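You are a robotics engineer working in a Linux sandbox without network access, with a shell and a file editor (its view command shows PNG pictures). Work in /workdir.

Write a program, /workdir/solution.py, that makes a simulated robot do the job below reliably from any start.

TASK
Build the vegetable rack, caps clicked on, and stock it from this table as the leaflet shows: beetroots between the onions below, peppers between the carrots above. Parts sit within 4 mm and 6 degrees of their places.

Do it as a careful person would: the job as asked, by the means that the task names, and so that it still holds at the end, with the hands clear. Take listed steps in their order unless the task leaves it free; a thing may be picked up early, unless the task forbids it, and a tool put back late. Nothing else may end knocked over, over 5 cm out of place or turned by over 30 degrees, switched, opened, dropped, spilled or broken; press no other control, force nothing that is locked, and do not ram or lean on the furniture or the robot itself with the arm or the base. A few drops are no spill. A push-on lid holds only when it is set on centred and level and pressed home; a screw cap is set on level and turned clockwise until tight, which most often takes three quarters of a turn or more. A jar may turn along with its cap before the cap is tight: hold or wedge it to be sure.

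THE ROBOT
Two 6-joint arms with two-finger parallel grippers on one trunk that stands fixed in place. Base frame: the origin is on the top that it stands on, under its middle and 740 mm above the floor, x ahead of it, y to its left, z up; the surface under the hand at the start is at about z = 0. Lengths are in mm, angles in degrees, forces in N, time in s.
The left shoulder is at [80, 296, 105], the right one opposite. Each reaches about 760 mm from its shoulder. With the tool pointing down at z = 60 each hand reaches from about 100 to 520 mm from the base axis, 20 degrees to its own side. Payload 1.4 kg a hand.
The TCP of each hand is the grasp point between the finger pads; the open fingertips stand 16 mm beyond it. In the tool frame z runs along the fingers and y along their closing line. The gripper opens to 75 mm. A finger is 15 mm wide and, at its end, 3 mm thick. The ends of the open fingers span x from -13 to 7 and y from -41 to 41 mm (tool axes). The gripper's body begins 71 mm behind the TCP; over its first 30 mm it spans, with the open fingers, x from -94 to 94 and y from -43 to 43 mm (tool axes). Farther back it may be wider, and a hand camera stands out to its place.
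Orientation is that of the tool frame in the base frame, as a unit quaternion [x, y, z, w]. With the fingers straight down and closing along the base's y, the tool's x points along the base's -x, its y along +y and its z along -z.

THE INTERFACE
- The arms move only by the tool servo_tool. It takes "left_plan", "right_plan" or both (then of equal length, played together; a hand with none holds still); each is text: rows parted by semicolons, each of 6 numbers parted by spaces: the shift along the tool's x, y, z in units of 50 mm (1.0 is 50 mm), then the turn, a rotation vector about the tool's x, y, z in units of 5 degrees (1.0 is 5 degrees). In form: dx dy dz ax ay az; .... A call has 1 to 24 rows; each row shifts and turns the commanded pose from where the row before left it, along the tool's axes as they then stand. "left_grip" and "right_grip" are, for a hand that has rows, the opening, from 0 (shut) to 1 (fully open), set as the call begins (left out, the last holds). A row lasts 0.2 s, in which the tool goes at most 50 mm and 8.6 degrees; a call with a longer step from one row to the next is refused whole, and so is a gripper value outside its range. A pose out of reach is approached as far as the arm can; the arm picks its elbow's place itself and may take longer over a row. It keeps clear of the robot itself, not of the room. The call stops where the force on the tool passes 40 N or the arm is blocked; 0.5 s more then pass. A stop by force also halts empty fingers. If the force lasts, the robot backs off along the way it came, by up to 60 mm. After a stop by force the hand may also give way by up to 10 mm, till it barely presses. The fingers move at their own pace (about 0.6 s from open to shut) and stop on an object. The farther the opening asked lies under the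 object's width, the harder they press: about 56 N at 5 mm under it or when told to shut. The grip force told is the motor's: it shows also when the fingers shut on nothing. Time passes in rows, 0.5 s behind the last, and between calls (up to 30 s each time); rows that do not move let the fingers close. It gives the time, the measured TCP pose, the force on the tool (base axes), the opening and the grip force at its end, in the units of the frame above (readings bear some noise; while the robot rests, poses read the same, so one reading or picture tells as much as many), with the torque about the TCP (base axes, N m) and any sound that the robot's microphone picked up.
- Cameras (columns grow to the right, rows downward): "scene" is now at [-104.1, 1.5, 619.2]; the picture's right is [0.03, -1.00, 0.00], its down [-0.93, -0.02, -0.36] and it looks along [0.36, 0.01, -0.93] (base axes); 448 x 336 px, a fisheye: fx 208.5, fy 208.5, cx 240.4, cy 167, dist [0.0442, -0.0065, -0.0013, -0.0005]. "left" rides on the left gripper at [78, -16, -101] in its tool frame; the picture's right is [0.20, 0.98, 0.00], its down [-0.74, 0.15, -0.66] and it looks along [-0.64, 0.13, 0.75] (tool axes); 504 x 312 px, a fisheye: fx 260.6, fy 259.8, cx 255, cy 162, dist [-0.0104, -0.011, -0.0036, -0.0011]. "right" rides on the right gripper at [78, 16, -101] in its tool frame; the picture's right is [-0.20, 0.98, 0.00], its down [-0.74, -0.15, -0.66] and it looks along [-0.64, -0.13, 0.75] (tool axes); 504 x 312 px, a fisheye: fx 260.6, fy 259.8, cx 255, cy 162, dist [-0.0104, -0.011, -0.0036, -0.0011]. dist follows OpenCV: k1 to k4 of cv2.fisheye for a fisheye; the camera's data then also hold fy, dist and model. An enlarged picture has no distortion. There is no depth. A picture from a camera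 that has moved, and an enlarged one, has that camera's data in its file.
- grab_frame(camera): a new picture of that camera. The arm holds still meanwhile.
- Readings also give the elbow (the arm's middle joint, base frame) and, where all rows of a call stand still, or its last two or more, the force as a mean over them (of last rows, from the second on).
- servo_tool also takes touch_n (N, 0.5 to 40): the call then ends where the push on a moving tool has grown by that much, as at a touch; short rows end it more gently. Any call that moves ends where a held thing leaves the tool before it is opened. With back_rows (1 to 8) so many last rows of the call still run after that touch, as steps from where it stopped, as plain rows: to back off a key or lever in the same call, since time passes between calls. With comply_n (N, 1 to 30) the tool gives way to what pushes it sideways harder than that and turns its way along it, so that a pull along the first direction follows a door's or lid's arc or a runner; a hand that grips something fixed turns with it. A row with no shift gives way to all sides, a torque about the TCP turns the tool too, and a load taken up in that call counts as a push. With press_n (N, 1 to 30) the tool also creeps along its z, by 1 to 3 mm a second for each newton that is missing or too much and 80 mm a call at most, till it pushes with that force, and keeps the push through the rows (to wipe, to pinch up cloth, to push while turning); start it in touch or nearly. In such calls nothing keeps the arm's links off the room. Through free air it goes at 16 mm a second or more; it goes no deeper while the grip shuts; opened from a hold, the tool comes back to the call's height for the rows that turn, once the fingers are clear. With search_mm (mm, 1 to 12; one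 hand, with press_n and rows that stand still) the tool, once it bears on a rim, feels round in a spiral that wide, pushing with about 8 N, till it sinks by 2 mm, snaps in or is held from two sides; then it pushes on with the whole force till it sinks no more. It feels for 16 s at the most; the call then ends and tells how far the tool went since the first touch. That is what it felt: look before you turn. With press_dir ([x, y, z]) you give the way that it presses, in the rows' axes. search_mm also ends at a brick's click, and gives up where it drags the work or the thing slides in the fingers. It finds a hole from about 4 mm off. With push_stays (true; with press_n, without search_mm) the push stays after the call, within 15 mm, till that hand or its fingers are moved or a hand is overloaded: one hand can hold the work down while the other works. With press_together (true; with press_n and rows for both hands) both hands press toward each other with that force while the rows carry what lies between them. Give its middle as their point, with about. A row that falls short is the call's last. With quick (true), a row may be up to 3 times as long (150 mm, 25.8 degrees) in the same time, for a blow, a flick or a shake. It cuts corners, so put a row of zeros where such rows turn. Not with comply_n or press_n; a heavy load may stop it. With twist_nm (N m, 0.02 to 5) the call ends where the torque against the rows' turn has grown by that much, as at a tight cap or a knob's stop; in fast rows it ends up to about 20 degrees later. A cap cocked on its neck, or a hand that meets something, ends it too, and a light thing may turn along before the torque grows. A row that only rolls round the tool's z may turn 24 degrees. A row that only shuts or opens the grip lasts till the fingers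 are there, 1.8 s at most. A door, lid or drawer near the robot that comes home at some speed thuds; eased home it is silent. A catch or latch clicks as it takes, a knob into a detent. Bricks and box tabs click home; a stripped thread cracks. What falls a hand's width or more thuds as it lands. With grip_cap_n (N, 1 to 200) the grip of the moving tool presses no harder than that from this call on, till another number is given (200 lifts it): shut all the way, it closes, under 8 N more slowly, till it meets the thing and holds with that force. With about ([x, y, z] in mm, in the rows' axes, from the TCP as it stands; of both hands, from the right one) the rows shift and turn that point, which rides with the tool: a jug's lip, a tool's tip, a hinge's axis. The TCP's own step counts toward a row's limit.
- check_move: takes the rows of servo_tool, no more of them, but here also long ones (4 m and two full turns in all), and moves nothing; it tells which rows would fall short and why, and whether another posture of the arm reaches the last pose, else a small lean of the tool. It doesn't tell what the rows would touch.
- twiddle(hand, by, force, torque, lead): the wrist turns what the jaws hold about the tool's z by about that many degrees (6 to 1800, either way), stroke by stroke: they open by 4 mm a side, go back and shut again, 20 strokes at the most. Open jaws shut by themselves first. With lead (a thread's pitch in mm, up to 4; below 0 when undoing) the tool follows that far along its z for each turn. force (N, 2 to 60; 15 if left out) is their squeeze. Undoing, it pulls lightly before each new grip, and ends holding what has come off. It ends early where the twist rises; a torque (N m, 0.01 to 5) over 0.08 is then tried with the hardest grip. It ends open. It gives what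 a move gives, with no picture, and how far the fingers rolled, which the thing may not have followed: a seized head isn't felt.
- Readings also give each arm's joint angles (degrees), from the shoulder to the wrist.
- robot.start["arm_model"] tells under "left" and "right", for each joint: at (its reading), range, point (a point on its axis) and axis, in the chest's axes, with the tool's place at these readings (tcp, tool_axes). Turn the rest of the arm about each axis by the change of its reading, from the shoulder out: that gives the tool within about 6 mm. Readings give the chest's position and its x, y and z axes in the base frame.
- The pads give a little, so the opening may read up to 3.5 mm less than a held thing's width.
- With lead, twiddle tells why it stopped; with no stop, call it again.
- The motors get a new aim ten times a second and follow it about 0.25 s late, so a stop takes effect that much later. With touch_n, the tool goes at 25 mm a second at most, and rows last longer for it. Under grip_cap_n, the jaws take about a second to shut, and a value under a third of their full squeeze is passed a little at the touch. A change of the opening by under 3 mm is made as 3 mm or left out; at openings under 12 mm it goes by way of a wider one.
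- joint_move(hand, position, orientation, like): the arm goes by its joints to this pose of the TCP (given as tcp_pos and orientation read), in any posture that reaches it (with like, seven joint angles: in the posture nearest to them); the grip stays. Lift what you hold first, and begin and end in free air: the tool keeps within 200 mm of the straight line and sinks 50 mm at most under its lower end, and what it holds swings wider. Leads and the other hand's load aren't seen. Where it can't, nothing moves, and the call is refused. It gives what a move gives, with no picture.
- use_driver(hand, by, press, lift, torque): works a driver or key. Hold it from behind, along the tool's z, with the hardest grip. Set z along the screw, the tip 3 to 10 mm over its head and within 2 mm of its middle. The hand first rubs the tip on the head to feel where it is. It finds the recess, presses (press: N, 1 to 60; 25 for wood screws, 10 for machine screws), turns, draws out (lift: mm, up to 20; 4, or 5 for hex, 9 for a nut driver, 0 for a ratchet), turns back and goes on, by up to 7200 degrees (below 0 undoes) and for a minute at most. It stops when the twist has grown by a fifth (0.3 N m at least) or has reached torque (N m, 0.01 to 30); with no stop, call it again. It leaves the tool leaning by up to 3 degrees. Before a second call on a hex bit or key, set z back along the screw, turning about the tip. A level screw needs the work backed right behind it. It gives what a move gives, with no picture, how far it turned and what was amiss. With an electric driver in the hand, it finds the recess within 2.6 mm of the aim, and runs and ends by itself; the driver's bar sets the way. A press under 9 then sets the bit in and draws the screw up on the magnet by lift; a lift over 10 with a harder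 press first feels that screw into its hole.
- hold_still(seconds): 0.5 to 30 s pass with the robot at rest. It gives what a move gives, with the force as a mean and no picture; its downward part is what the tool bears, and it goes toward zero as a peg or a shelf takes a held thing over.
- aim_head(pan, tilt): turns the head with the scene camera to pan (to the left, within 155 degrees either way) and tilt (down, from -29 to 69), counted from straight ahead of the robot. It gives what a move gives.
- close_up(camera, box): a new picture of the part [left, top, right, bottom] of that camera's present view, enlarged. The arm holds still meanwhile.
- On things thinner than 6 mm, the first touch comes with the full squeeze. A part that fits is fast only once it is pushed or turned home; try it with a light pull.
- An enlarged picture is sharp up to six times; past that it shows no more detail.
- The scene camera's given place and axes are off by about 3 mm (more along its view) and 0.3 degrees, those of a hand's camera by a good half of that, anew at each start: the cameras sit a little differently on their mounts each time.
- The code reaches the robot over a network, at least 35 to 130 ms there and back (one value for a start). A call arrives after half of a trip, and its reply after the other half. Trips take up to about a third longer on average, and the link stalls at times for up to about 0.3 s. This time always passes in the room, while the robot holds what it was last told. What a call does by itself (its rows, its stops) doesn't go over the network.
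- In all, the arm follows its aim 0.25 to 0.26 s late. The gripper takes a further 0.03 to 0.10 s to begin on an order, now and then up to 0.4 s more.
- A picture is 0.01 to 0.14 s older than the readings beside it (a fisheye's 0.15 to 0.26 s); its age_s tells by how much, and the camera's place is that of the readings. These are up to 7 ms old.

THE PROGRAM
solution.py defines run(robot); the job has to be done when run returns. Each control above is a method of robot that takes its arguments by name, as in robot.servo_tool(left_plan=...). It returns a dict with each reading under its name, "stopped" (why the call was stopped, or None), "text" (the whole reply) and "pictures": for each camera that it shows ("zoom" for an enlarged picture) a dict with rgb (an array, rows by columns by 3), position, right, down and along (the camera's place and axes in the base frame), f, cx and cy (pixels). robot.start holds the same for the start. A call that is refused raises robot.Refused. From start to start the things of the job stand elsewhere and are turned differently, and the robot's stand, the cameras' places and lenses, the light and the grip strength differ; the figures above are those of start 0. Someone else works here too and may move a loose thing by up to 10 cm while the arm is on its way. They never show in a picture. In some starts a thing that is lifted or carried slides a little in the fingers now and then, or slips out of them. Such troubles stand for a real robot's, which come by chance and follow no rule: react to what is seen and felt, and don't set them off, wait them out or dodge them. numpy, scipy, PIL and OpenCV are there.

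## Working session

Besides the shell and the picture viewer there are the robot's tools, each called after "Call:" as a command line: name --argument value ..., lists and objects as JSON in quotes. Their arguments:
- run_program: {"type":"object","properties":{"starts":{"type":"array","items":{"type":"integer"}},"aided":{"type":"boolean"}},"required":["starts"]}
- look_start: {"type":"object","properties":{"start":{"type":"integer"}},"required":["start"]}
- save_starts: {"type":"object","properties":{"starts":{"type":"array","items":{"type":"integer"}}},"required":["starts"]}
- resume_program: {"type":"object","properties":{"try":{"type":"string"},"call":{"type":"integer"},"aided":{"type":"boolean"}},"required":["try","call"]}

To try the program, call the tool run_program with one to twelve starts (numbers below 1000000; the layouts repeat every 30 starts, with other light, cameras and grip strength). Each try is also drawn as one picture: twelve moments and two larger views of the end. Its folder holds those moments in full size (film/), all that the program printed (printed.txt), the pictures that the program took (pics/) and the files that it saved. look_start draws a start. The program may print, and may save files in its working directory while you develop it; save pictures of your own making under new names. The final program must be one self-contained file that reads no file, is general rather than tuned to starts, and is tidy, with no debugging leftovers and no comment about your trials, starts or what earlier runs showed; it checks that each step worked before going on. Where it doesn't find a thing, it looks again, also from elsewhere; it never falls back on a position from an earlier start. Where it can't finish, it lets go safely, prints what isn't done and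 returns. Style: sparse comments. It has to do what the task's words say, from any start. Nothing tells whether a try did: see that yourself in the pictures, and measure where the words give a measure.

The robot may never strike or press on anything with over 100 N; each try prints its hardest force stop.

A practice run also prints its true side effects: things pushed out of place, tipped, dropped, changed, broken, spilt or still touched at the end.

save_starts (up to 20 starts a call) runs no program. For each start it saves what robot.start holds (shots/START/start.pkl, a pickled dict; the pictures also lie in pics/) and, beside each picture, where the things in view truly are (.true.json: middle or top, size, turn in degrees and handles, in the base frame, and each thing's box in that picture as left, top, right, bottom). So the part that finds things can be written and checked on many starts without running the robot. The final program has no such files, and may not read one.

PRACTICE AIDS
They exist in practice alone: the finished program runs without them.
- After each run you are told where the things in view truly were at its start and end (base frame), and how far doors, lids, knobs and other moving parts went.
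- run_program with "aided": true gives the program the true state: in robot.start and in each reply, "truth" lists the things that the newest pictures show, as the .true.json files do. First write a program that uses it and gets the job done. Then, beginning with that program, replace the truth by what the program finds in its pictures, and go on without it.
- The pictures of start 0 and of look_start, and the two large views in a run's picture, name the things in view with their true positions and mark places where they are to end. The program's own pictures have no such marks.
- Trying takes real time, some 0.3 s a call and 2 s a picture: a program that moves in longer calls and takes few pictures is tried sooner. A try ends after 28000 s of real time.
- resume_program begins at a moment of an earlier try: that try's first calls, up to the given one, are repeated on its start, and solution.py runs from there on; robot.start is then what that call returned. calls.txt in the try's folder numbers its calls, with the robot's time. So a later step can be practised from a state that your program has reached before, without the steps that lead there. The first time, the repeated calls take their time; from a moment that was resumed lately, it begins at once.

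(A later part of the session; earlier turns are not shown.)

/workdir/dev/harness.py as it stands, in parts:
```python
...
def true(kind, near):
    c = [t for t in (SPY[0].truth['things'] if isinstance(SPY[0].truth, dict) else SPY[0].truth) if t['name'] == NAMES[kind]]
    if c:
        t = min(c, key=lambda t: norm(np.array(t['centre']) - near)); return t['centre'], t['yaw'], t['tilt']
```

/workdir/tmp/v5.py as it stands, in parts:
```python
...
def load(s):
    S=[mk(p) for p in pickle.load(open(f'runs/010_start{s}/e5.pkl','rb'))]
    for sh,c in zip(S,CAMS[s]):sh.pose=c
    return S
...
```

```bash
cd /workdir; cat dev/harness.py dev/state.py dev/t2.py dev/t4.py; cat tmp/f1.py; cat tmp/mm.py
```

```text
# ---- development harness
import pickle, time, traceback, os
np.set_printoptions(precision=1, suppress=True, linewidth=170)
LOG = []
NAMES = {'green': 'green basket', 'yellow': 'yellow basket', 'post': 'rack post', 'onion': 'red onion', 'beetroot': 'beetroot',
         'pepper': 'green pepper', 'carrot': 'carrot', 'cap': 'post cap'}
class Spy:
    def __init__(s, r):
        s._r = r; s.Refused = r.Refused; s.start = dict(r.start); s.n = 0; s.truth = {}; s.clock = 0
        if any(h not in s.start.get('pictures', {}) for h in ('left', 'right')):
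            s.start['pictures'] = {h: r.grab_frame(camera=h)['pictures'][h] for h in ('left', 'right')}
            s.start.update({k: v for k, v in r.hold_still(seconds=.5).items() if k != 'pictures'})
    def __getattr__(s, name):
        f = getattr(s._r, name)
        def g(**kw):
            r = f(**kw); s.n += 1; s.clock = r.get('clock', s.clock)
            LOG.append((s.n, name, kw, {k: v for k, v in r.items() if k != 'pictures'}, [a.aim for a in JOB[0].arms] if JOB else None))
            if r.get('truth'): s.truth = r['truth']
            t = r.get('text', '')
            for line in t.split('\n'):
                if any(w in line.lower() for w in ('sound', 'click', 'thud', 'heard')): say('TEXT', line[:200])
            if r.get('stopped'): say('STOPPED', r['stopped'])
            return r
        return g
JOB = []; SPY = []
def say(*a): print('[%d %.0fs]' % (SPY[0].n, SPY[0].clock), *a, flush=True)
def short(T): return '(%.1f %.1f %.1f h%.1f t%.1f)' % (*T[:3, 3], heading(T), tilt(T))
_fit = Shot.fit
KIND = {id(v): k for k, v in SHAPES.items()}
FITS = []
def fit(self, shape, pose, cover, start=None, reaches=(6, 4, 3, 2, 2)):
    r = _fit(self, shape, pose, cover, start, reaches); k = KIND[id(shape)]
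    say('   fit', k, 'cam%d' % self.size[0], 'm%.2f' % r[2], short(r[0]), 'moved', step_between(pose, r[0]), 'sd', np.sqrt(np.diag(r[1])))
    im = cv2.resize(self.rgb[:, :, ::-1].astype(np.uint8), None, fx=1.5, fy=1.5, interpolation=cv2.INTER_CUBIC)
    hid = cv2.resize(self.hidden, im.shape[1::-1], interpolation=cv2.INTER_NEAREST)
    cv2.drawContours(im, cv2.findContours(hid, cv2.RETR_LIST, cv2.CHAIN_APPROX_SIMPLE)[0], -1, (255, 0, 255), 1)
    for u in self.outline(shape, r[0])[1]: cv2.circle(im, tuple(np.round(((u + .5) * 1.5 - .5) * 16).astype(int)), 14, (255, 255, 0), -1, cv2.LINE_AA, 4)
    cv2.imwrite('f%03d_%s.jpg' % (SPY[0].n, k), im)
    return r
Shot.fit = fit
_learn = Arm.learn
def learn(self, raw, camera, cover):
    b = step_between(self.camera_at(raw, self.errors), camera); t0 = self.pose; _learn(self, raw, camera, cover)
    say('   learn', self.name, len(self.views), 'miss', b, 'tcp moved', step_between(t0, self.pose)[:3], 'left', step_between(self.camera_at(raw, self.errors), camera))
Arm.learn = learn
def harness(main):
    def run(robot):
        spy = Spy(robot); SPY.append(spy); t0 = time.time()
        try: main(spy)
        except Exception: print(traceback.format_exc())
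        say('END real %.0fs' % (time.time() - t0))
        pickle.dump(LOG, open('log.pkl', 'wb'))
        if JOB: pickle.dump([(a.errors, a.error_cover, a.views) for a in JOB[0].arms], open('cal.pkl', 'wb'))
    return run
_init = Job.__init__
def init(self, robot): _init(self, robot); JOB.append(self)
Job.__init__ = init
def show_table(t):
    for x in t.things + ([t.tray] if t.tray else []): say('  ', x.kind, short(x.pose), '%.2f' % x.score)
    say('   room', [s[0][:3, 3] for s in t.room[2:5]])
def wrap(cls, name, after=None):
    f = getattr(cls, name)
    def g(self, *a, **k):
        r = f(self, *a, **k)
        after(self, r, *a, **k)
        return r
    setattr(cls, name, g)
def pitch(T): return np.degrees(np.arcsin(-T[2, 2]))
wrap(Arm, 'slide', lambda s, r, pose, *a, **k: say('   slide err', step_between(pose, s.pose), 'F', s.force, 'open', s.opening))
wrap(Arm, 'settle', lambda s, r, pose, *a, **k: say('   settle err', step_between(pose, s.pose), 'F', s.force))
wrap(Arm, 'fingers', lambda s, r, o, **k: say('   fingers', round(o, 1), '->', s.opening, s.reply[s.name + '_grasp_force']))
wrap(Job, 'choose', lambda s, r, *a: say('CHOOSE', r[0].name, r[1].kind, short(r[1].pose), '->', short(r[2].pose), 'cost %.1f %.1f pitch %.0f' % (r[3].cost, r[4].cost, pitch(r[3].tool)), r[0].angles_for(r[3].tool), r[0].angles_for(r[4].tool)))
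_route = route
def route(*a):
    t = time.time(); r = _route(*a); say('   route', a[0].name, None if r is None else len(r), '%.1fs' % (time.time() - t)); return r
STATES = {}
def snapshot(j):
    t = j.table; al = [x for x in [t.green, t.yellow, t.holder, t.tray] + t.loose + t.placed if x is not None]
    al = list({id(x): x for x in al}.values()); ix = lambda x: None if x is None else [id(y) for y in al].index(id(x))
    STATES[SPY[0].n + OFFSET[0]] = pickle.loads(pickle.dumps(dict(things=[dict(x.__dict__) for x in al], refs={k: ix(getattr(t, k)) for k in ('green', 'yellow', 'holder', 'tray')},
        loose=[ix(x) for x in t.loose], placed=[ix(x) for x in t.placed], room=t.room, corr=t.correction, slots=[ix(s.thing) for s in j.slots],
        arms=[dict(errors=a.errors, error_cover=a.error_cover, views=a.views, aim=a.aim, adrift=a.adrift, grip=a.grip, held=ix(a.held), mount=a.mount) for a in j.arms])))
    pickle.dump(STATES, open('states.pkl', 'wb')); say('SNAP', SPY[0].n + OFFSET[0])
OFFSET = [0]
def restore(robot):
    import base64, zlib
    n, S = pickle.loads(zlib.decompress(base64.b85decode(STATE))); OFFSET[0] = n + 3
    j = Job(robot); t = j.table; al = []
    for d in S['things']: x = Thing(d['kind'], d['pose']); x.__dict__.update(d); al.append(x)
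    get = lambda i: None if i is None else al[i]
    for k, i in S['refs'].items(): setattr(t, k, get(i))
    t.loose = [al[i] for i in S['loose']]; t.placed = [al[i] for i in S['placed']]; t.room = S['room']; t.correction = S['corr']
    for a, d in zip(j.arms, S['arms']): a.__dict__.update(d); a.held = get(d['held'])
    j.lay_out()
    for s, i in zip(j.slots, S['slots']): s.thing = get(i)
    t.look()
    return j
def true(kind, near):
    c = [t for t in (SPY[0].truth['things'] if isinstance(SPY[0].truth, dict) else SPY[0].truth) if t['name'] == NAMES[kind]]
    if c:
        t = min(c, key=lambda t: norm(np.array(t['centre']) - near)); return t['centre'], t['yaw'], t['tilt']
import sys,pickle,zlib,base64
S=pickle.load(open(f'/workdir/runs/{sys.argv[1]}/states.pkl','rb'));n=int(sys.argv[2])
open('/workdir/tmp/state.py','w').write('STATE = %r\n'%base64.b85encode(zlib.compress(pickle.dumps((n,S[n])))))
def main(robot):
    j=Job(robot); j.unfold(); j.table.survey(); show_table(j.table); j.lay_out()
    for s in j.slots[:6]:
        j.transfer([s]); say('PLACED',s.kind,(inv(s.pose)@s.thing.pose)[:3,3])
    for a in j.arms: j.park(a)
    j.table.look(points_of(j.table.green))
run=harness(main)
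def main(robot):
    j=Job(robot); j.unfold(); j.table.survey(); j.lay_out()
    slots=sorted(j.slots[6:10],key=lambda s:-distance(s.pose,j.table.holder.pose))
    for s in slots:
        snapshot(j)
        things=[t for t in j.table.loose if t.kind=='post']
        arm,thing,slot,pick,place=j.choose([s],things)
        j.park(j.arms[arm is j.arms[0]]); j.calibrate(arm); j.take(arm,thing,pick)
        goal=j.carry(arm,slot,place)
        C=j.check_grip(arm); say('TRUE',true('post',goal[:3,3]+[0,0,160]),apply(arm.pose@arm.grip,[[0,0,95]]),true('green',0))
        over=levelled(goal,RIM+6)
        arm.slide(over@inv(arm.grip),8); arm.settle(over@inv(arm.grip),arm.grip[:3,3])
        j.check_aim(arm,C,grid([0],[0],(-20,120))); say('TRUE',true('post',goal[:3,3]+[0,0,160]),apply(arm.pose@arm.grip,[[0,0,95]]))
        arm.settle(over@inv(arm.grip),arm.grip[:3,3],.7)
        for z in (50,30,12):
            T=levelled(goal,z); arm.slide(T@inv(arm.grip),3); now=arm.pose@arm.grip
            say('insert',z,step_between(T,now))
            if now[2,3]-z>5:break
        j.let_go(arm,place); j.table.loose.remove(thing); j.table.placed.append(thing); s.thing=thing
        j.table.track(j.table.look(points_of(thing)),thing,np.diag([2,2,5,2,2,.01])**2)
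        say('TRUE',true('post',goal[:3,3]+[0,0,95]),true('green',0))
    snapshot(j)
run=harness(main)
import pickle,json,time,sys,glob
for f in ('p1_geometry','p2_vision','p3_arm','p4_plan'): exec(open(f'src/{f}.py').read())
np.set_printoptions(precision=1,suppress=True,linewidth=170)
class R: pass
SEAT=32.
def world(s):
    d={}
    for f in glob.glob(f'shots/{s}/pics/000_*.true.json'):
        for t in json.load(open(f))['things']: d[(t['name'],tuple(t['centre']))]=t
    th=list(d.values());g=lambda n:[t for t in th if t['name']==n]
    P=lambda t,z=None:shift(*t['centre'][:2],t['centre'][2] if z is None else z)@turn('z',t['yaw'])
    W={'green':Thing('green',P(g('green basket')[0],0)),'yellow':Thing('yellow',P(g('yellow basket')[0],0))}
    p=np.array([t['centre'] for t in g('rack post')]);u=p[np.argmax(p[:,0])]-p[np.argmin(p[:,0])]
    W['holder']=Thing('holder',shift(*p.mean(0)[:2],0)@turn('z',np.degrees(np.arctan2(u[1],u[0]))))
    L=[Thing('post',P(t,6)) for t in g('rack post')]
    for k,n in (('onion','red onion'),('beetroot','beetroot'),('pepper','green pepper')):L+=[Thing(k,P(t)) for t in g(n)]
    L+=[Thing('carrot',P(t)@turn('y',86)@shift(z=10)) for t in g('carrot')]
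    c=np.mean([t['centre'] for t in g('carrot')],0);rng=np.random.default_rng(s)
    for o in ((-35,125),(35,125),(-35,-120),(20,-130)):
        for _ in range(100):
            q=c[:2]+o+rng.normal(size=2)*15
            if q[0]<515 and Space(sum([t.solids() for t in L+list(W.values())],[])).gaps(np.array([[[*q,9]]]),[12]).min()>12:break
        L.append(Thing('cap',shift(*q,0)))
    ymin=min(t.place[1] for t in L)
    room=[solid(shift(z=-50),(2000,2000,50)),solid(shift(830),(100,2000,2000)),solid(shift(y=ymin-180),(2000,100,2000)),
      solid(shift(540,c[1]-150,0)@turn('y',30)@shift(20,0,150),(20,230,150)),rod((0,0,0),(-170,0,600),55),
      solid(shift(400,W['holder'].place[1]+245,40),(280,200,40))]
    return W,L,room
def arms(s):
    r=R();r.start=pickle.load(open(f'shots/{s}/start.pkl','rb'));A=[Arm(r,'left'),Arm(r,'right')]
    for a in A:a.raw=PARK.copy()
    return A
def desc(a,v): 
    z=v.tool[:3,2];return '(%d,%d,%d)p%d'%(*v.tool[:3,3],np.degrees(np.arcsin(-z[2])))
if __name__=='__main__':
  for s in map(int,sys.argv[1:]):
    W,L,room=world(s);A=arms(s);G=W['green'].pose;t0=time.time();done=[];out=[]
    top=G@shift(z=SEAT+SHOULDER-RING_FOOT)
    slots=[('onion',G@shift(x,y,29)) for x in(-73,73) for y in(-34,34)]+[('beetroot',G@shift(0,y,26)) for y in(-34,34)]
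    ps=[('post',G@shift(x,y,SEAT)) for x,y in LUGS];slots+=sorted(ps,key=lambda p:-p[1][0,3])+[('yellow',top)]
    slots+=[('cap',top@shift(x,y,RIM)) for x,y in LUGS]+[('carrot',top@shift(0,y,3)) for y in(-50,50)]+[('pepper',top@shift(x,0,41)) for x in(-44,44)]
    L.append(W.pop('yellow'))
    for kind,T in slots:
        goals=np.array([T,T@turn('z',180)]) if kind in('yellow','carrot') else T[None]
        if kind=='carrot':goals=goals@shift(10,0,16)@turn('y',86)
        best=[]
        for t in [t for t in L if t.kind==kind]:
            sp=Space(room+sum([o.solids() for o in L+done+list(W.values()) if o is not t],[]))
            for a in A: best+=[(c,a,t,p,q) for c,p,q in transfers(a,sp,t,goals)]
        if not best:
            h=HANDLING[kind];t=[t for t in L if t.kind==kind][0];sp=Space(room+sum([o.solids() for o in L+done+list(W.values()) if o is not t],[]))
            f=lambda a,P,o,r:''.join('#' if np.isfinite(v.cost) else '.' for v in visits(a,sp,kind,P,h.grips,o,r,h.costs))[:24]
            out.append(f'\n   {kind}:NONE{T[:2,3].round()} from {t.place} '+' '.join(f(a,t.pose[None],h.wide,h.lift)+'>'+f(a,goals,h.loose,h.drop) for a in A)+'\n');continue
        c,a,t,p,q=min(best,key=lambda b:b[0]);out.append(f'{kind[:3]} {a.name[0]} {c:.1f} p{np.degrees(np.arcsin(-p.tool[2,2])):.0f}')
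        L.remove(t);t.pose=q.pose;done.append(t)
    print(s,'%.0fs'%(time.time()-t0),G[:2,3],' | '.join(out),flush=True)
import sys,cv2,numpy as np
out=sys.argv[1];cols=int(sys.argv[2]);sc=float(sys.argv[3])
ims=[cv2.imread(f) for f in sys.argv[4:]]
ims=[cv2.resize(i,None,fx=sc,fy=sc,interpolation=cv2.INTER_CUBIC if sc>1 else cv2.INTER_AREA) for i in ims]
H=max(i.shape[0] for i in ims);W=max(i.shape[1] for i in ims)
rows=(len(ims)+cols-1)//cols
M=np.zeros((rows*H,cols*W,3),np.uint8)
for k,(i,f) in enumerate(zip(ims,sys.argv[4:])):
    cv2.putText(i,f.split('/')[-1][:-4],(3,12),0,0.4,(255,0,255),1)
    M[k//cols*H:k//cols*H+i.shape[0],k%cols*W:k%cols*W+i.shape[1]]=i
cv2.imwrite(out,M)
```

View /workdir/start0/pics/000_scene.png

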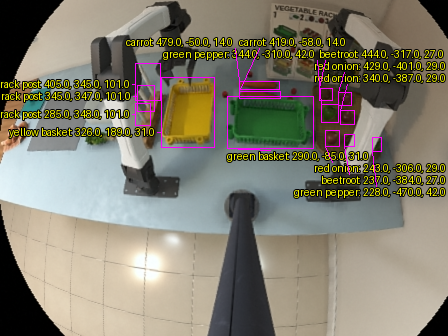

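```bash
cd /workdir; ls runs | tail -20; ls runs/016_start*/ | head -20; ls runs/016_start*/film; cat shots/0/pics/000_scene.true.json | head -c 2500; echo; ls start0 start0/pics pics | head -40
```

```text
005_start6
006_start6
007_start6
008_start6
009_start6
010_start0
010_start13
010_start18
010_start2
010_start21
010_start23
010_start4
010_start9
011_start0
011_start2
012_start0
013_start0
014_start0
015_start0
016_start0
cal.pkl
calls.txt
f009_green.jpg
f010_yellow.jpg
f011_green.jpg
f012_yellow.jpg
f013_holder.jpg
f020_green.jpg
f021_green.jpg
f023_yellow.jpg
f024_yellow.jpg
f027_green.jpg
f028_green.jpg
f031_green.jpg
f032_green.jpg
f035_green.jpg
f036_green.jpg
f038_green.jpg
f039_green.jpg
f041_green.jpg
00_0s.png
01_9s.png
02_18s.png
03_19s.png
04_26s.png
05_34s.png
06_51s.png
07_56s.png
08_62s.png
09_67s.png
10_73s.png
11_75s.png
{"time_s": 0.0, "things": [{"name": "green basket", "centre": [290.0, -85.0, 31.0], "size": [276.0, 161.0, 62.0], "yaw": -92.0, "tilt": 0, "foot_top_z": [0.0, 62.0], "box": [227, 96, 313, 148]}, {"name": "yellow basket", "centre": [326.0, 189.0, 31.0], "size": [277.0, 161.0, 62.0], "yaw": 2.0, "tilt": 0, "foot_top_z": [0.0, 62.0], "box": [161, 77, 214, 147]}, {"name": "rack post", "centre": [225.0, 350.0, 101.0], "size": [15.0, 15.0, 190.0], "yaw": -91.0, "tilt": 0, "foot_top_z": [6.0, 196.0]}, {"name": "rack post", "centre": [285.0, 348.0, 101.0], "size": [15.0, 15.0, 190.0], "yaw": -91.0, "tilt": 0, "foot_top_z": [6.0, 196.0], "box": [135, 103, 150, 125]}, {"name": "rack post", "centre": [345.0, 347.0, 101.0], "size": [15.0, 15.0, 190.0], "yaw": -91.0, "tilt": 0, "foot_top_z": [6.0, 196.0], "box": [137, 85, 154, 111]}, {"name": "rack post", "centre": [405.0, 345.0, 101.0], "size": [15.0, 15.0, 190.0], "yaw": -91.0, "tilt": 0, "foot_top_z":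 [6.0, 196.0], "box": [135, 63, 160, 100]}, {"name": "red onion", "centre": [243.0, -306.0, 29.0], "size": [51.0, 50.0, 52.0], "yaw": -94.0, "tilt": 16, "foot_top_z": [-4.0, 62.0], "box": [325, 130, 339, 146]}, {"name": "red onion", "centre": [340.0, -387.0, 29.0], "size": [51.0, 50.0, 52.0], "yaw": 66.0, "tilt": 16, "foot_top_z": [-4.0, 62.0], "box": [340, 110, 354, 124]}, {"name": "red onion", "centre": [328.0, -470.0, 29.0], "size": [51.0, 50.0, 52.0], "yaw": 106.0, "tilt": 16, "foot_top_z": [-4.0, 62.0]}, {"name": "red onion", "centre": [429.0, -401.0, 29.0], "size": [51.0, 50.0, 52.0], "yaw": -174.0, "tilt": 16, "foot_top_z": [-4.0, 62.0], "box": [338, 92, 351, 105]}, {"name": "beetroot", "centre": [237.0, -384.0, 27.0], "size": [45.0, 48.0, 45.0], "yaw": -55.0, "tilt": 0, "foot_top_z": [4.0, 49.0], "box": [344, 134, 354, 146]}, {"name": "beetroot", "centre": [444.0, -317.0, 27.0], "size": [45.0, 48.0, 45.0], "yaw": 145.0, "tilt": 0, "foot_top_z": [4.0, 49.0], "box": [319, 88, 332, 100]}, {"name": "green pepper", "centre": [228.0, -470.0, 42.0], "size": [51.0, 52.0, 77.0], "yaw": -15.0, "tilt": 3, "foot_top_z": [2.0, 82.0], "box": [372, 137, 381, 151]}, {"name": "green pepper", "centre": [344.0, -310.0, 42.0], "size": [51.0, 52.0, 77.0], "yaw": 25.0, "tilt": 3, "foot_top_z": [2.0, 82.0], "box": [321, 104, 338, 122]}, {"name": "carrot", "centre": [419.0, -58.0, 14.0], "size": [150.0, 31.0, 31.0], "yaw": -90.0, "tilt": 9, "foot_top_z": [-5.0, 33.0], "box": [239, 91, 280, 98]}, {"name": "carrot", "centre": [479.0, -50
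pics:

start0:
pics

start0/pics:
000_left.json
000_left.png
000_right.json
000_right.png
000_scene.json
000_scene.png
```

```bash
cd /workdir; cut -c1-220 runs/016_start*/printed.txt | head -70; ls runs/015*/ | head -5; grep -v "fit\|route" runs/015_start*/printed.txt | cut -c1-200 | tail -50
```

```text
[1 3s]    slide err [-1.4  0.1 -2.   0.3  0.4 -0.2] F [1.4 0.4 0.5] open 74.9
[4 12s]    slide err [-0.8  0.2 -2.3 -0.3  0.6  0.1] F [ 2.1 -1.   3.3] open 74.9
[9 19s]    fit green cam448 m0.85 (292.8 -86.2 -3.5 h87.4 t0.2) moved [ 2.2 -1.5 -3.5  0.1 -0.2 -0.5] sd [0.5 0.4 0.6 0.2 0.3 0.1]
[10 19s]    fit yellow cam448 m0.98 (330.6 189.1 -5.4 h-178.8 t0.4) moved [ 4.6  1.1 -5.4 -0.1 -0.4 -0.3] sd [0.7 0.5 0.9 0.3 0.2 0.1]
[11 19s]    fit green cam448 m0.83 (291.3 -85.0 0.0 h87.3 t0.0) moved [ 0.4  0.1  0.   0.  -0.  -0.1] sd [0.4 0.4 0.1 0.  0.  0.1]
[12 19s]    fit yellow cam448 m0.95 (328.1 189.8 -0.0 h-178.6 t0.0) moved [-0.6 -0.4 -0.  -0.  -0.   0.2] sd [0.4 0.4 0.1 0.  0.  0.1]
[13 19s]    fit holder cam448 m0.84 (318.8 349.1 -0.0 h-1.6 t0.0) moved [-1.1 -0.9 -0.  -0.  -0.   0.3] sd [0.4 0.4 0.1 0.  0.  0.1]
[17 19s] SNAP 17
[17 19s] CHOOSE left post (228.8 351.6 6.0 h-1.6 t0.0) -> (235.4 -209.0 14.0 h87.3 t0.0) cost 0.7 1.1 pitch 45 [  2.3 -52.2 140.1  54.9 117.4  31.3] [ 74.5  30.   72.5  34.6 105.3  15.8]
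[17 19s]    route left 1 0.0s
[20 30s]    fit green cam448 m0.72 (291.2 -85.0 0.0 h87.3 t0.0) moved [-0.1 -0.  -0.   0.  -0.  -0. ] sd [0.4 0.4 0.1 0.  0.  0.1]
[21 30s]    fit green cam504 m0.83 (287.7 -94.2 -4.7 h88.9 t1.2) moved [-3.6 -9.2 -4.7 -0.7  1.   1.6] sd [0.2 0.2 0.4 0.2 0.2 0.1]
[21 30s]    fit green cam504 m0.82 (287.7 -94.2 -4.8 h88.9 t1.2) moved [ 0. -0. -0. -0. -0.  0.] sd [0.2 0.2 0.4 0.2 0.2 0.1]
[21 30s]    learn left 1 miss [ 2.6  8.9  4.5  0.7 -1.  -1.6] tcp moved [2.5 8.2 4.6] left [ 0.1 -0.   0.1  0.   0.  -0. ]
[21 30s]    route left 1 0.0s
[23 34s]    fit yellow cam448 m0.95 (327.6 189.5 -0.0 h-178.7 t0.0) moved [-0.5 -0.3  0.   0.  -0.  -0.1] sd [0.4 0.4 0.1 0.  0.  0.1]
[24 34s]    fit yellow cam504 m0.94 (325.8 197.0 -0.6 h-178.4 t0.8) moved [-1.8  7.6 -0.6  0.6 -0.6  0.3] sd [0.2 0.2 0.3 0.3 0.1 0.1]
[24 34s]    fit yellow cam504 m0.95 (326.0 197.1 -0.7 h-178.4 t1.1) moved [ 0.2  0.1 -0.2  0.2 -0.2 -0. ] sd [0.2 0.2 0.3 0.4 0.2 0.1]
[24 34s]    learn left 2 miss [ 4.6 -3.6  2.5 -0.8  0.7 -0.3] tcp moved [ 5.1 -3.2  1.6] left [ 0.1  0.   0.5 -0.2  0.1 -0.2]
[24 34s]    route left 1 0.0s
[27 43s]    fit green cam448 m0.81 (291.2 -85.0 0.0 h87.3 t0.0) moved [ 0. -0.  0.  0. -0.  0.] sd [0.4 0.4 0.1 0.  0.  0.1]
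[28 43s]    fit green cam504 m0.91 (291.5 -88.1 0.8 h87.2 t0.4) moved [ 0.3 -3.   0.8 -0.3 -0.3 -0.2] sd [0.2 0.3 0.2 0.1 0.2 0.1]
[28 43s]    fit green cam504 m0.89 (291.5 -88.2 0.7 h87.2 t0.6) moved [ 0.1 -0.1 -0.  -0.1 -0.2  0. ] sd [0.2 0.3 0.3 0.1 0.2 0.1]
[28 43s]    learn left 3 miss [0.5 1.9 0.8 0.4 0.4 0.1] tcp moved [ 0.5  1.2 -0.2] left [0.5 0.5 0.4 0.1 0.2 0.1]
[28 43s]    route left 2 0.0s
[31 51s]    fit green cam448 m0.08 (280.0 -79.5 -0.0 h82.8 t0.0) moved [-11.3   5.5  -0.    0.   -0.   -4.6] sd [0.9 0.5 0.1 0.  0.  0.4]
[32 51s]    fit green cam504 m0.29 (279.8 -86.3 -8.4 h86.7 t0.9) moved [-11.4  -1.3  -8.4   0.5   0.8  -0.6] sd [0.3 0.3 0.3 0.1 0.2 0.2]
[32 51s]    fit green cam504 m0.26 (281.1 -86.4 -11.6 h86.6 t1.9) moved [ 1.3 -0.1 -3.2 -0.  -2.6 -0.1] sd [0.6 0.8 1.  0.3 0.7 0.6]
[32 51s]    route left 2 0.0s
[35 54s]    fit green cam448 m0.00 (291.2 -85.0 0.0 h87.3 t0.0) moved [0. 0. 0. 0. 0. 0.] sd [4.  4.  0.1 0.  0.  2. ]
[36 54s]    fit green cam504 m0.29 (285.5 -89.2 -4.4 h86.9 t0.5) moved [-5.7 -4.1 -4.4  0.2  0.5 -0.4] sd [0.4 0.3 0.3 0.2 0.2 0.2]
[36 54s]    fit green cam504 m0.28 (287.5 -91.3 -6.9 h88.8 t1.4) moved [ 2.  -2.1 -2.5  0.3 -1.7  1.8] sd [0.7 0.7 1.  0.2 0.7 0.6]
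[36 54s]    route left 1 0.0s
[38 56s]    fit green cam448 m0.00 (291.2 -85.0 0.0 h87.3 t0.0) moved [0. 0. 0. 0. 0. 0.] sd [4.  4.  0.1 0.  0.  2. ]
[39 56s]    fit green cam504 m0.27 (286.9 -83.6 -7.5 h87.3 t1.0) moved [-4.3  1.4 -7.5  0.6  0.8  0. ] sd [0.5 0.3 0.3 0.2 0.3 0.2]
[39 56s]    fit green cam504 m0.31 (285.9 -82.0 -10.0 h85.3 t1.6) moved [-1.1  1.6 -2.4 -0.7 -2.4 -2.1] sd [0.9 0.5 1.3 0.2 1.  0.4]
[39 56s]    route left 1 0.0s
[41 58s]    fit green cam448 m0.00 (291.2 -85.0 0.0 h87.3 t0.0) moved [0. 0. 0. 0. 0. 0.] sd [4.  4.  0.1 0.  0.  2. ]
[42 58s]    fit green cam504 m0.25 (282.9 -80.7 -3.7 h87.4 t0.3) moved [-8.3  4.4 -3.7  0.3  0.1  0.1] sd [0.5 0.3 0.3 0.2 0.3 0.2]
[42 58s]    fit green cam504 m0.31 (284.6 -82.7 -4.2 h90.3 t1.3) moved [ 1.7 -2.  -0.5  0.9 -0.3  2.9] sd [0.9 0.6 1.1 0.2 0.8 0.5]
[42 58s]    route left 2 0.0s
[45 62s]    fit yellow cam448 m0.90 (327.4 189.4 0.0 h-178.7 t0.0) moved [-0.2 -0.   0.   0.  -0.   0. ] sd [0.4 0.4 0.1 0.  0.  0.1]
[46 62s]    fit yellow cam504 m0.51 (332.0 191.6 3.7 h-178.7 t0.5) moved [ 4.5  2.2  3.7 -0.1 -0.5 -0.1] sd [0.4 0.5 0.3 0.2 0.1 0.2]
[46 62s]    fit yellow cam504 m0.52 (332.8 192.8 3.5 h-179.1 t0.6) moved [ 0.8  1.1 -0.2 -0.2 -0.  -0.4] sd [0.6 1.1 0.5 0.3 0.2 0.5]
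[46 62s]    learn left 4 miss [-2.8 -5.7 -2.   0.2  0.5  0.4] tcp moved [-1.1 -1.4 -4.1] left [-0.2 -2.7 -0.4  0.2  0.2  0.3]
[46 62s]    route left 2 0.1s
[49 66s]    fit green cam448 m0.03 (280.1 -75.5 0.0 h84.5 t0.0) moved [-11.2   9.5  -0.   -0.   -0.   -2.8] sd [1.4 0.5 0.1 0.  0.  1.8]
[50 66s]    fit green cam504 m0.28 (287.8 -86.7 -11.5 h87.0 t1.3) moved [ -3.4  -1.7 -11.6   0.8   0.9  -0.3] sd [0.4 0.3 0.3 0.1 0.2 0.1]
[50 66s]    fit green cam504 m0.27 (291.0 -88.7 -15.9 h88.5 t2.2) moved [ 3.2 -2.  -4.4 -0.3 -3.1  1.5] sd [0.6 1.2 1.  0.3 0.9 0.9]
[50 66s]    route left 2 0.0s
[53 69s]    fit green cam448 m0.00 (283.5 -88.6 0.0 h84.3 t0.0) moved [-7.7 -3.6 -0.   0.  -0.  -3. ] sd [2.9 3.1 0.1 0.  0.  1.8]
[54 69s]    fit green cam504 m0.30 (279.5 -90.5 -8.1 h85.9 t0.9) moved [-11.7  -5.5  -8.1   0.5   0.8  -1.4] sd [0.3 0.3 0.2 0.1 0.2 0.2]
[54 69s]    fit green cam504 m0.33 (280.7 -90.8 -11.0 h85.7 t1.4) moved [ 1.2 -0.3 -2.9 -0.3 -2.2 -0.2] sd [0.3 0.4 0.3 0.2 0.2 0.4]
[54 69s]    route left 2 0.0s
[57 72s]    fit green cam448 m0.00 (291.2 -85.0 0.0 h87.3 t0.0) moved [0. 0. 0. 0. 0. 0.] sd [4.  4.  0.1 0.  0.  2. ]
[58 72s]    fit green cam504 m0.24 (284.5 -81.7 -7.3 h87.0 t0.7) moved [-6.8  3.3 -7.3  0.4  0.6 -0.3] sd [0.5 0.3 0.3 0.1 0.2 0.2]
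[58 72s]    fit green cam504 m0.23 (288.1 -82.5 -13.3 h87.3 t3.7) moved [ 3.7 -0.8 -6.  -0.4 -4.4  0.3] sd [0.7 1.7 0.7 0.2 0.5 1.3]
[58 72s]    route left 1 0.0s
[60 74s]    fit green cam448 m0.00 (291.2 -85.0 0.0 h87.3 t0.0) moved [0. 0. 0. 0. 0. 0.] sd [4.  4.  0.1 0.  0.  2. ]
[61 74s]    fit green cam504 m0.22 (280.4 -87.2 -13.2 h86.7 t1.2) moved [-10.8  -2.2 -13.2   0.4   1.1  -0.6] sd [0.5 0.3 0.3 0.1 0.2 0.2]
[61 74s]    fit green cam504 m0.23 (283.4 -85.2 -18.1 h84.7 t2.5) moved [ 3.   2.1 -4.9 -1.1 -3.5 -2. ] sd [2.1 1.  3.5 0.3 2.7 0.7]
Traceback (most recent call last):
  File "solution.py", line 1527, in run
    try: main(spy)
         ~~~~^^^^^
  File "solution.py", line 1587, in main
    j.park(j.arms[arm is j.arms[0]]); j.calibrate(arm); j.take(arm,thing,pick)
                                      ~~~~~~~~~~~^^^^^
  File "solution.py", line 1361, in calibrate
    raise Setback(f"the {arm.name} hand can't get its bearings")
cal.pkl
calls.txt
f009_green.jpg
f010_yellow.jpg
f011_green.jpg
[33 49s]    learn right 4 miss [ 1.9  0.3  1.4 -0.3  0.6  0.2] tcp moved [0.9 0.6 0.2] left [ 0.4  0.2  0.5 -0.   0.2  0.1]
[37 57s]    learn right 5 miss [ 1.3 -0.2  1.9  0.4  0.4  0.1] tcp moved [ 0.1 -0.1  1.2] left [ 0.7 -0.3  0.7  0.3  0.2  0.1]
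[41 60s]    learn right 6 miss [ 0.7  0.7 -1.1 -0.4 -0.1  0.3] tcp moved [ 0.6  0.1 -0.7] left [ 0.1  0.4 -0.8 -0.3 -0.1  0.3]
[45 68s]    slide err [-0.8 -0.8  2.9  0.3  0.1  0.1] F [-3.4 -8.3 -1.7] open 42.1
[46 70s]    slide err [-0.6 -1.1  3.7  0.4  0.1 -0. ] F [-1.7 -9.4 -1.5] open 42.1
[47 72s]    settle err [-0.5 -0.1  3.4  0.3  0.1 -0. ] F [-2.4 -8.8 -2.5]
[49 73s]    fingers 0 -> 12.9 56.2
[50 76s]    slide err [-0.2  0.3  4.7  0.7 -0.2 -0. ] F [-0.4 -5.1 -1.8] open 12.9
[58 95s]    slide err [-1.9 -0.7  1.8  0.2 -0.  -0. ] F [1.5 1.4 1.8] open 12.9
[60 98s]    settle err [ 0.   0.2 -0.3  0.1  0.   0. ] F [ 0.3  0.1 -0.5]
[66 103s]    settle err [-0.3  0.7  0.5 -0.1 -0.   0.2] F [ 0.4 -1.3  1.6]
[68 105s]    slide err [ 0.6 -0.3  0.6 -0.1 -0.1 -0.1] F [1.8 0.5 1.4] open 12.9
[68 105s] insert 56 [ 0.7 -0.4  0.6 -0.1 -0.1 -0.1]
[69 107s]    slide err [ 0.1  0.6  0.7 -0.1 -0.1  0.1] F [3.2 0.2 2.1] open 12.9
[69 107s] insert 48 [ 0.3  0.4  0.7 -0.1 -0.1  0.1]
[70 109s]    slide err [ 0.5 -0.5  1.  -0.2 -0.1 -0.1] F [0.6 0.7 2.7] open 12.9
[70 109s] insert 40 [ 0.6 -0.8  1.  -0.2 -0.1 -0.1]
[71 111s]    slide err [-0.1  0.6  0.6 -0.1 -0.1 -0. ] F [ 1.4 -0.5  2. ] open 12.9
[71 111s] insert 32 [ 0.2  0.4  0.6 -0.1 -0.1 -0. ]
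[72 113s]    slide err [ 0.5  0.3  1.2 -0.2  0.2 -0.1] F [-0.6 -0.1  1.2] open 12.9
[72 113s] insert 24 [ 0.  -0.1  1.2 -0.2  0.2 -0.1]
[73 114s]    slide err [ 0.3  0.3  0.4 -0.1  0.  -0.1] F [ 1.8 -0.7  2.2] open 12.9
[73 114s] insert 16 [ 0.3  0.1  0.4 -0.1  0.  -0.1]
[74 116s]    slide err [ 0.9  0.4  5.6 -0.1 -0.2 -0.1] F [-3.7 -1.8  5.4] open 12.9
[74 116s] insert 8 [ 1.4  0.3  5.5 -0.1 -0.2 -0.1]
[75 117s] lean 0 [ 1.5  0.3  1.4 -0.1 -0.3 -0.1] z 13.9 F [-0.1 -1.2 -1.1] dq [-0.3 -0.1  0.1 -0.1 -0.5  0. ]
[76 120s] lean 5 [ 0.6 -0.8  0.2 -0.3 -0.  -0.1] z 12.7 F [-2.8 -0.3  3.6] dq [-0.1  0.7  1.6  4.8 -0.4  0.1]
[77 123s] lean 10 [-1.1 -1.7 -2.1 -0.4  0.3 -0.2] z 10.4 F [2.3 1.3 8.3] dq [-0.1  1.7  2.9  9.9 -0.5  0.1]
[78 126s] STOPPED stopped in row 10 (right hand): the arm was blocked; the commanded pose is now the measured one
Traceback (most recent call last):
  File "solution.py", line 1526, in run
    try: main(spy)
         ~~~~^^^^^
  File "solution.py", line 1573, in main
    arm.lean(T@inv(arm.grip),f,T[:3,3]); now=arm.pose@arm.grip
    ~~~~~~~~^^^^^^^^^^^^^^^^^^^^^^^^^^^
  File "solution.py", line 759, in lean
    self.swing_raw(self.raw_for(self.angles_for(pose)) + self.lead((0, 0, -force), point), 8)
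    ~~~~~~~~~~~~~~^^^^^^^^^^^^^^^^^^^^^^^^^^^^^^^^^^^^^^^^^^^^^^^^^^^^^^^^^^^^^^^^^^^^^^^^^^^
  File "solution.py", line 755, in swing_raw
    self.follow(lambda share: start + share * (end - start), pace)
    ~~~~~~~~~~~^^^^^^^^^^^^^^^^^^^^^^^^^^^^^^^^^^^^^^^^^^^^^^^^^^^
  File "solution.py", line 709, in follow
    self.play(np.vstack([raws[1:], raws[-1]]), **options)
    ~~~~~~~~~^^^^^^^^^^^^^^^^^^^^^^^^^^^^^^^^^^^^^^^^^^^^
  File "solution.py", line 680, in play
    raise Setback(self.reply["stopped"])
<run_path>.Setback: stopped in row 10 (right hand): the arm was blocked; the commanded pose is now the measured one

[78 126s] END real 187s
```

```bash
cd /workdir; python3 -c "
import pickle
L=pickle.load(open('runs/015_start0/log.pkl','rb'))
print(L[-1][3].keys()); print(L[-1][3]['text'][:1500])
import json,glob
names=set()
for f in glob.glob('shots/*/pics/000_*.true.json'):
    names|={t['name'] for t in json.load(open(f))['things']}
print(names)
"; ls runs/015_start0 | grep -v "^f0"; ls runs/016_start0/pics | head
```

```text
dict_keys(['stopped', 'text', 'clock', 'left_tcp_pos', 'left_orientation', 'left_ft_force', 'left_moment', 'left_opening', 'left_grasp_force', 'left_joint angles', 'left_elbow', 'right_tcp_pos', 'right_orientation', 'right_ft_force', 'right_moment', 'right_opening', 'right_grasp_force', 'right_joint angles', 'right_elbow', "right joints allow a turn about the tool's z of", 'chest position', 'chest axes', 'head pan, tilt', 'stops so far', 'stopped in row 10 (right hand)'])
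clock: 125.7
left_tcp_pos: [285.2, 207.8, 614.0]
left_orientation: [0.085, 0.437, -0.17, 0.879]
left_ft_force: [0.0, -0.2, 0.6]
left_moment: [-0.01, -0.03, 0.03]
left_opening: 74.9
left_grasp_force: 0.0
left_joint angles: [23.0, -37.6, 0.0, 92.5, -2.0, 90.9, -0.6]
left_elbow: [-70.0, 355.2, 314.0]
right_tcp_pos: [347.9, -210.0, 123.9]
right_orientation: [-0.113, 0.85, 0.089, 0.506]
right_ft_force: [1.6, 0.4, 0.5]
right_moment: [-0.02, 0.08, 0.01]
right_opening: 12.9
right_grasp_force: 56.5
right_joint angles: [16.5, -37.0, 0.0, 149.9, 5.2, 89.0, 1.9]
right_elbow: [-72.8, -338.9, 316.0]
right joints allow a turn about the tool's z of: [120.0, -120.0]
chest position: [-0.1, -0.1, 105.0]
chest axes: [[1.0, 0.0, 0.0], [0.0, 1.0, 0.0], [0.0, 0.0, 1.0]]
head pan, tilt: [-6.1, 55.9]
stops so far: 1
stopped in row 10 (right hand): the arm was blocked; the commanded pose is now the measured one
{'rack post', 'yellow basket', 'red onion', 'green basket', 'carrot', 'beetroot', 'post cap', 'green pepper'}
cal.pkl
calls.txt
film
film.png
log.pkl
pics
printed.txt
solution.py
000_left.json
000_left.png
000_right.json
000_right.png
000_scene.json
000_scene.png
010_scene.json
010_scene.png
011_zoom.json
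011_zoom.png
```

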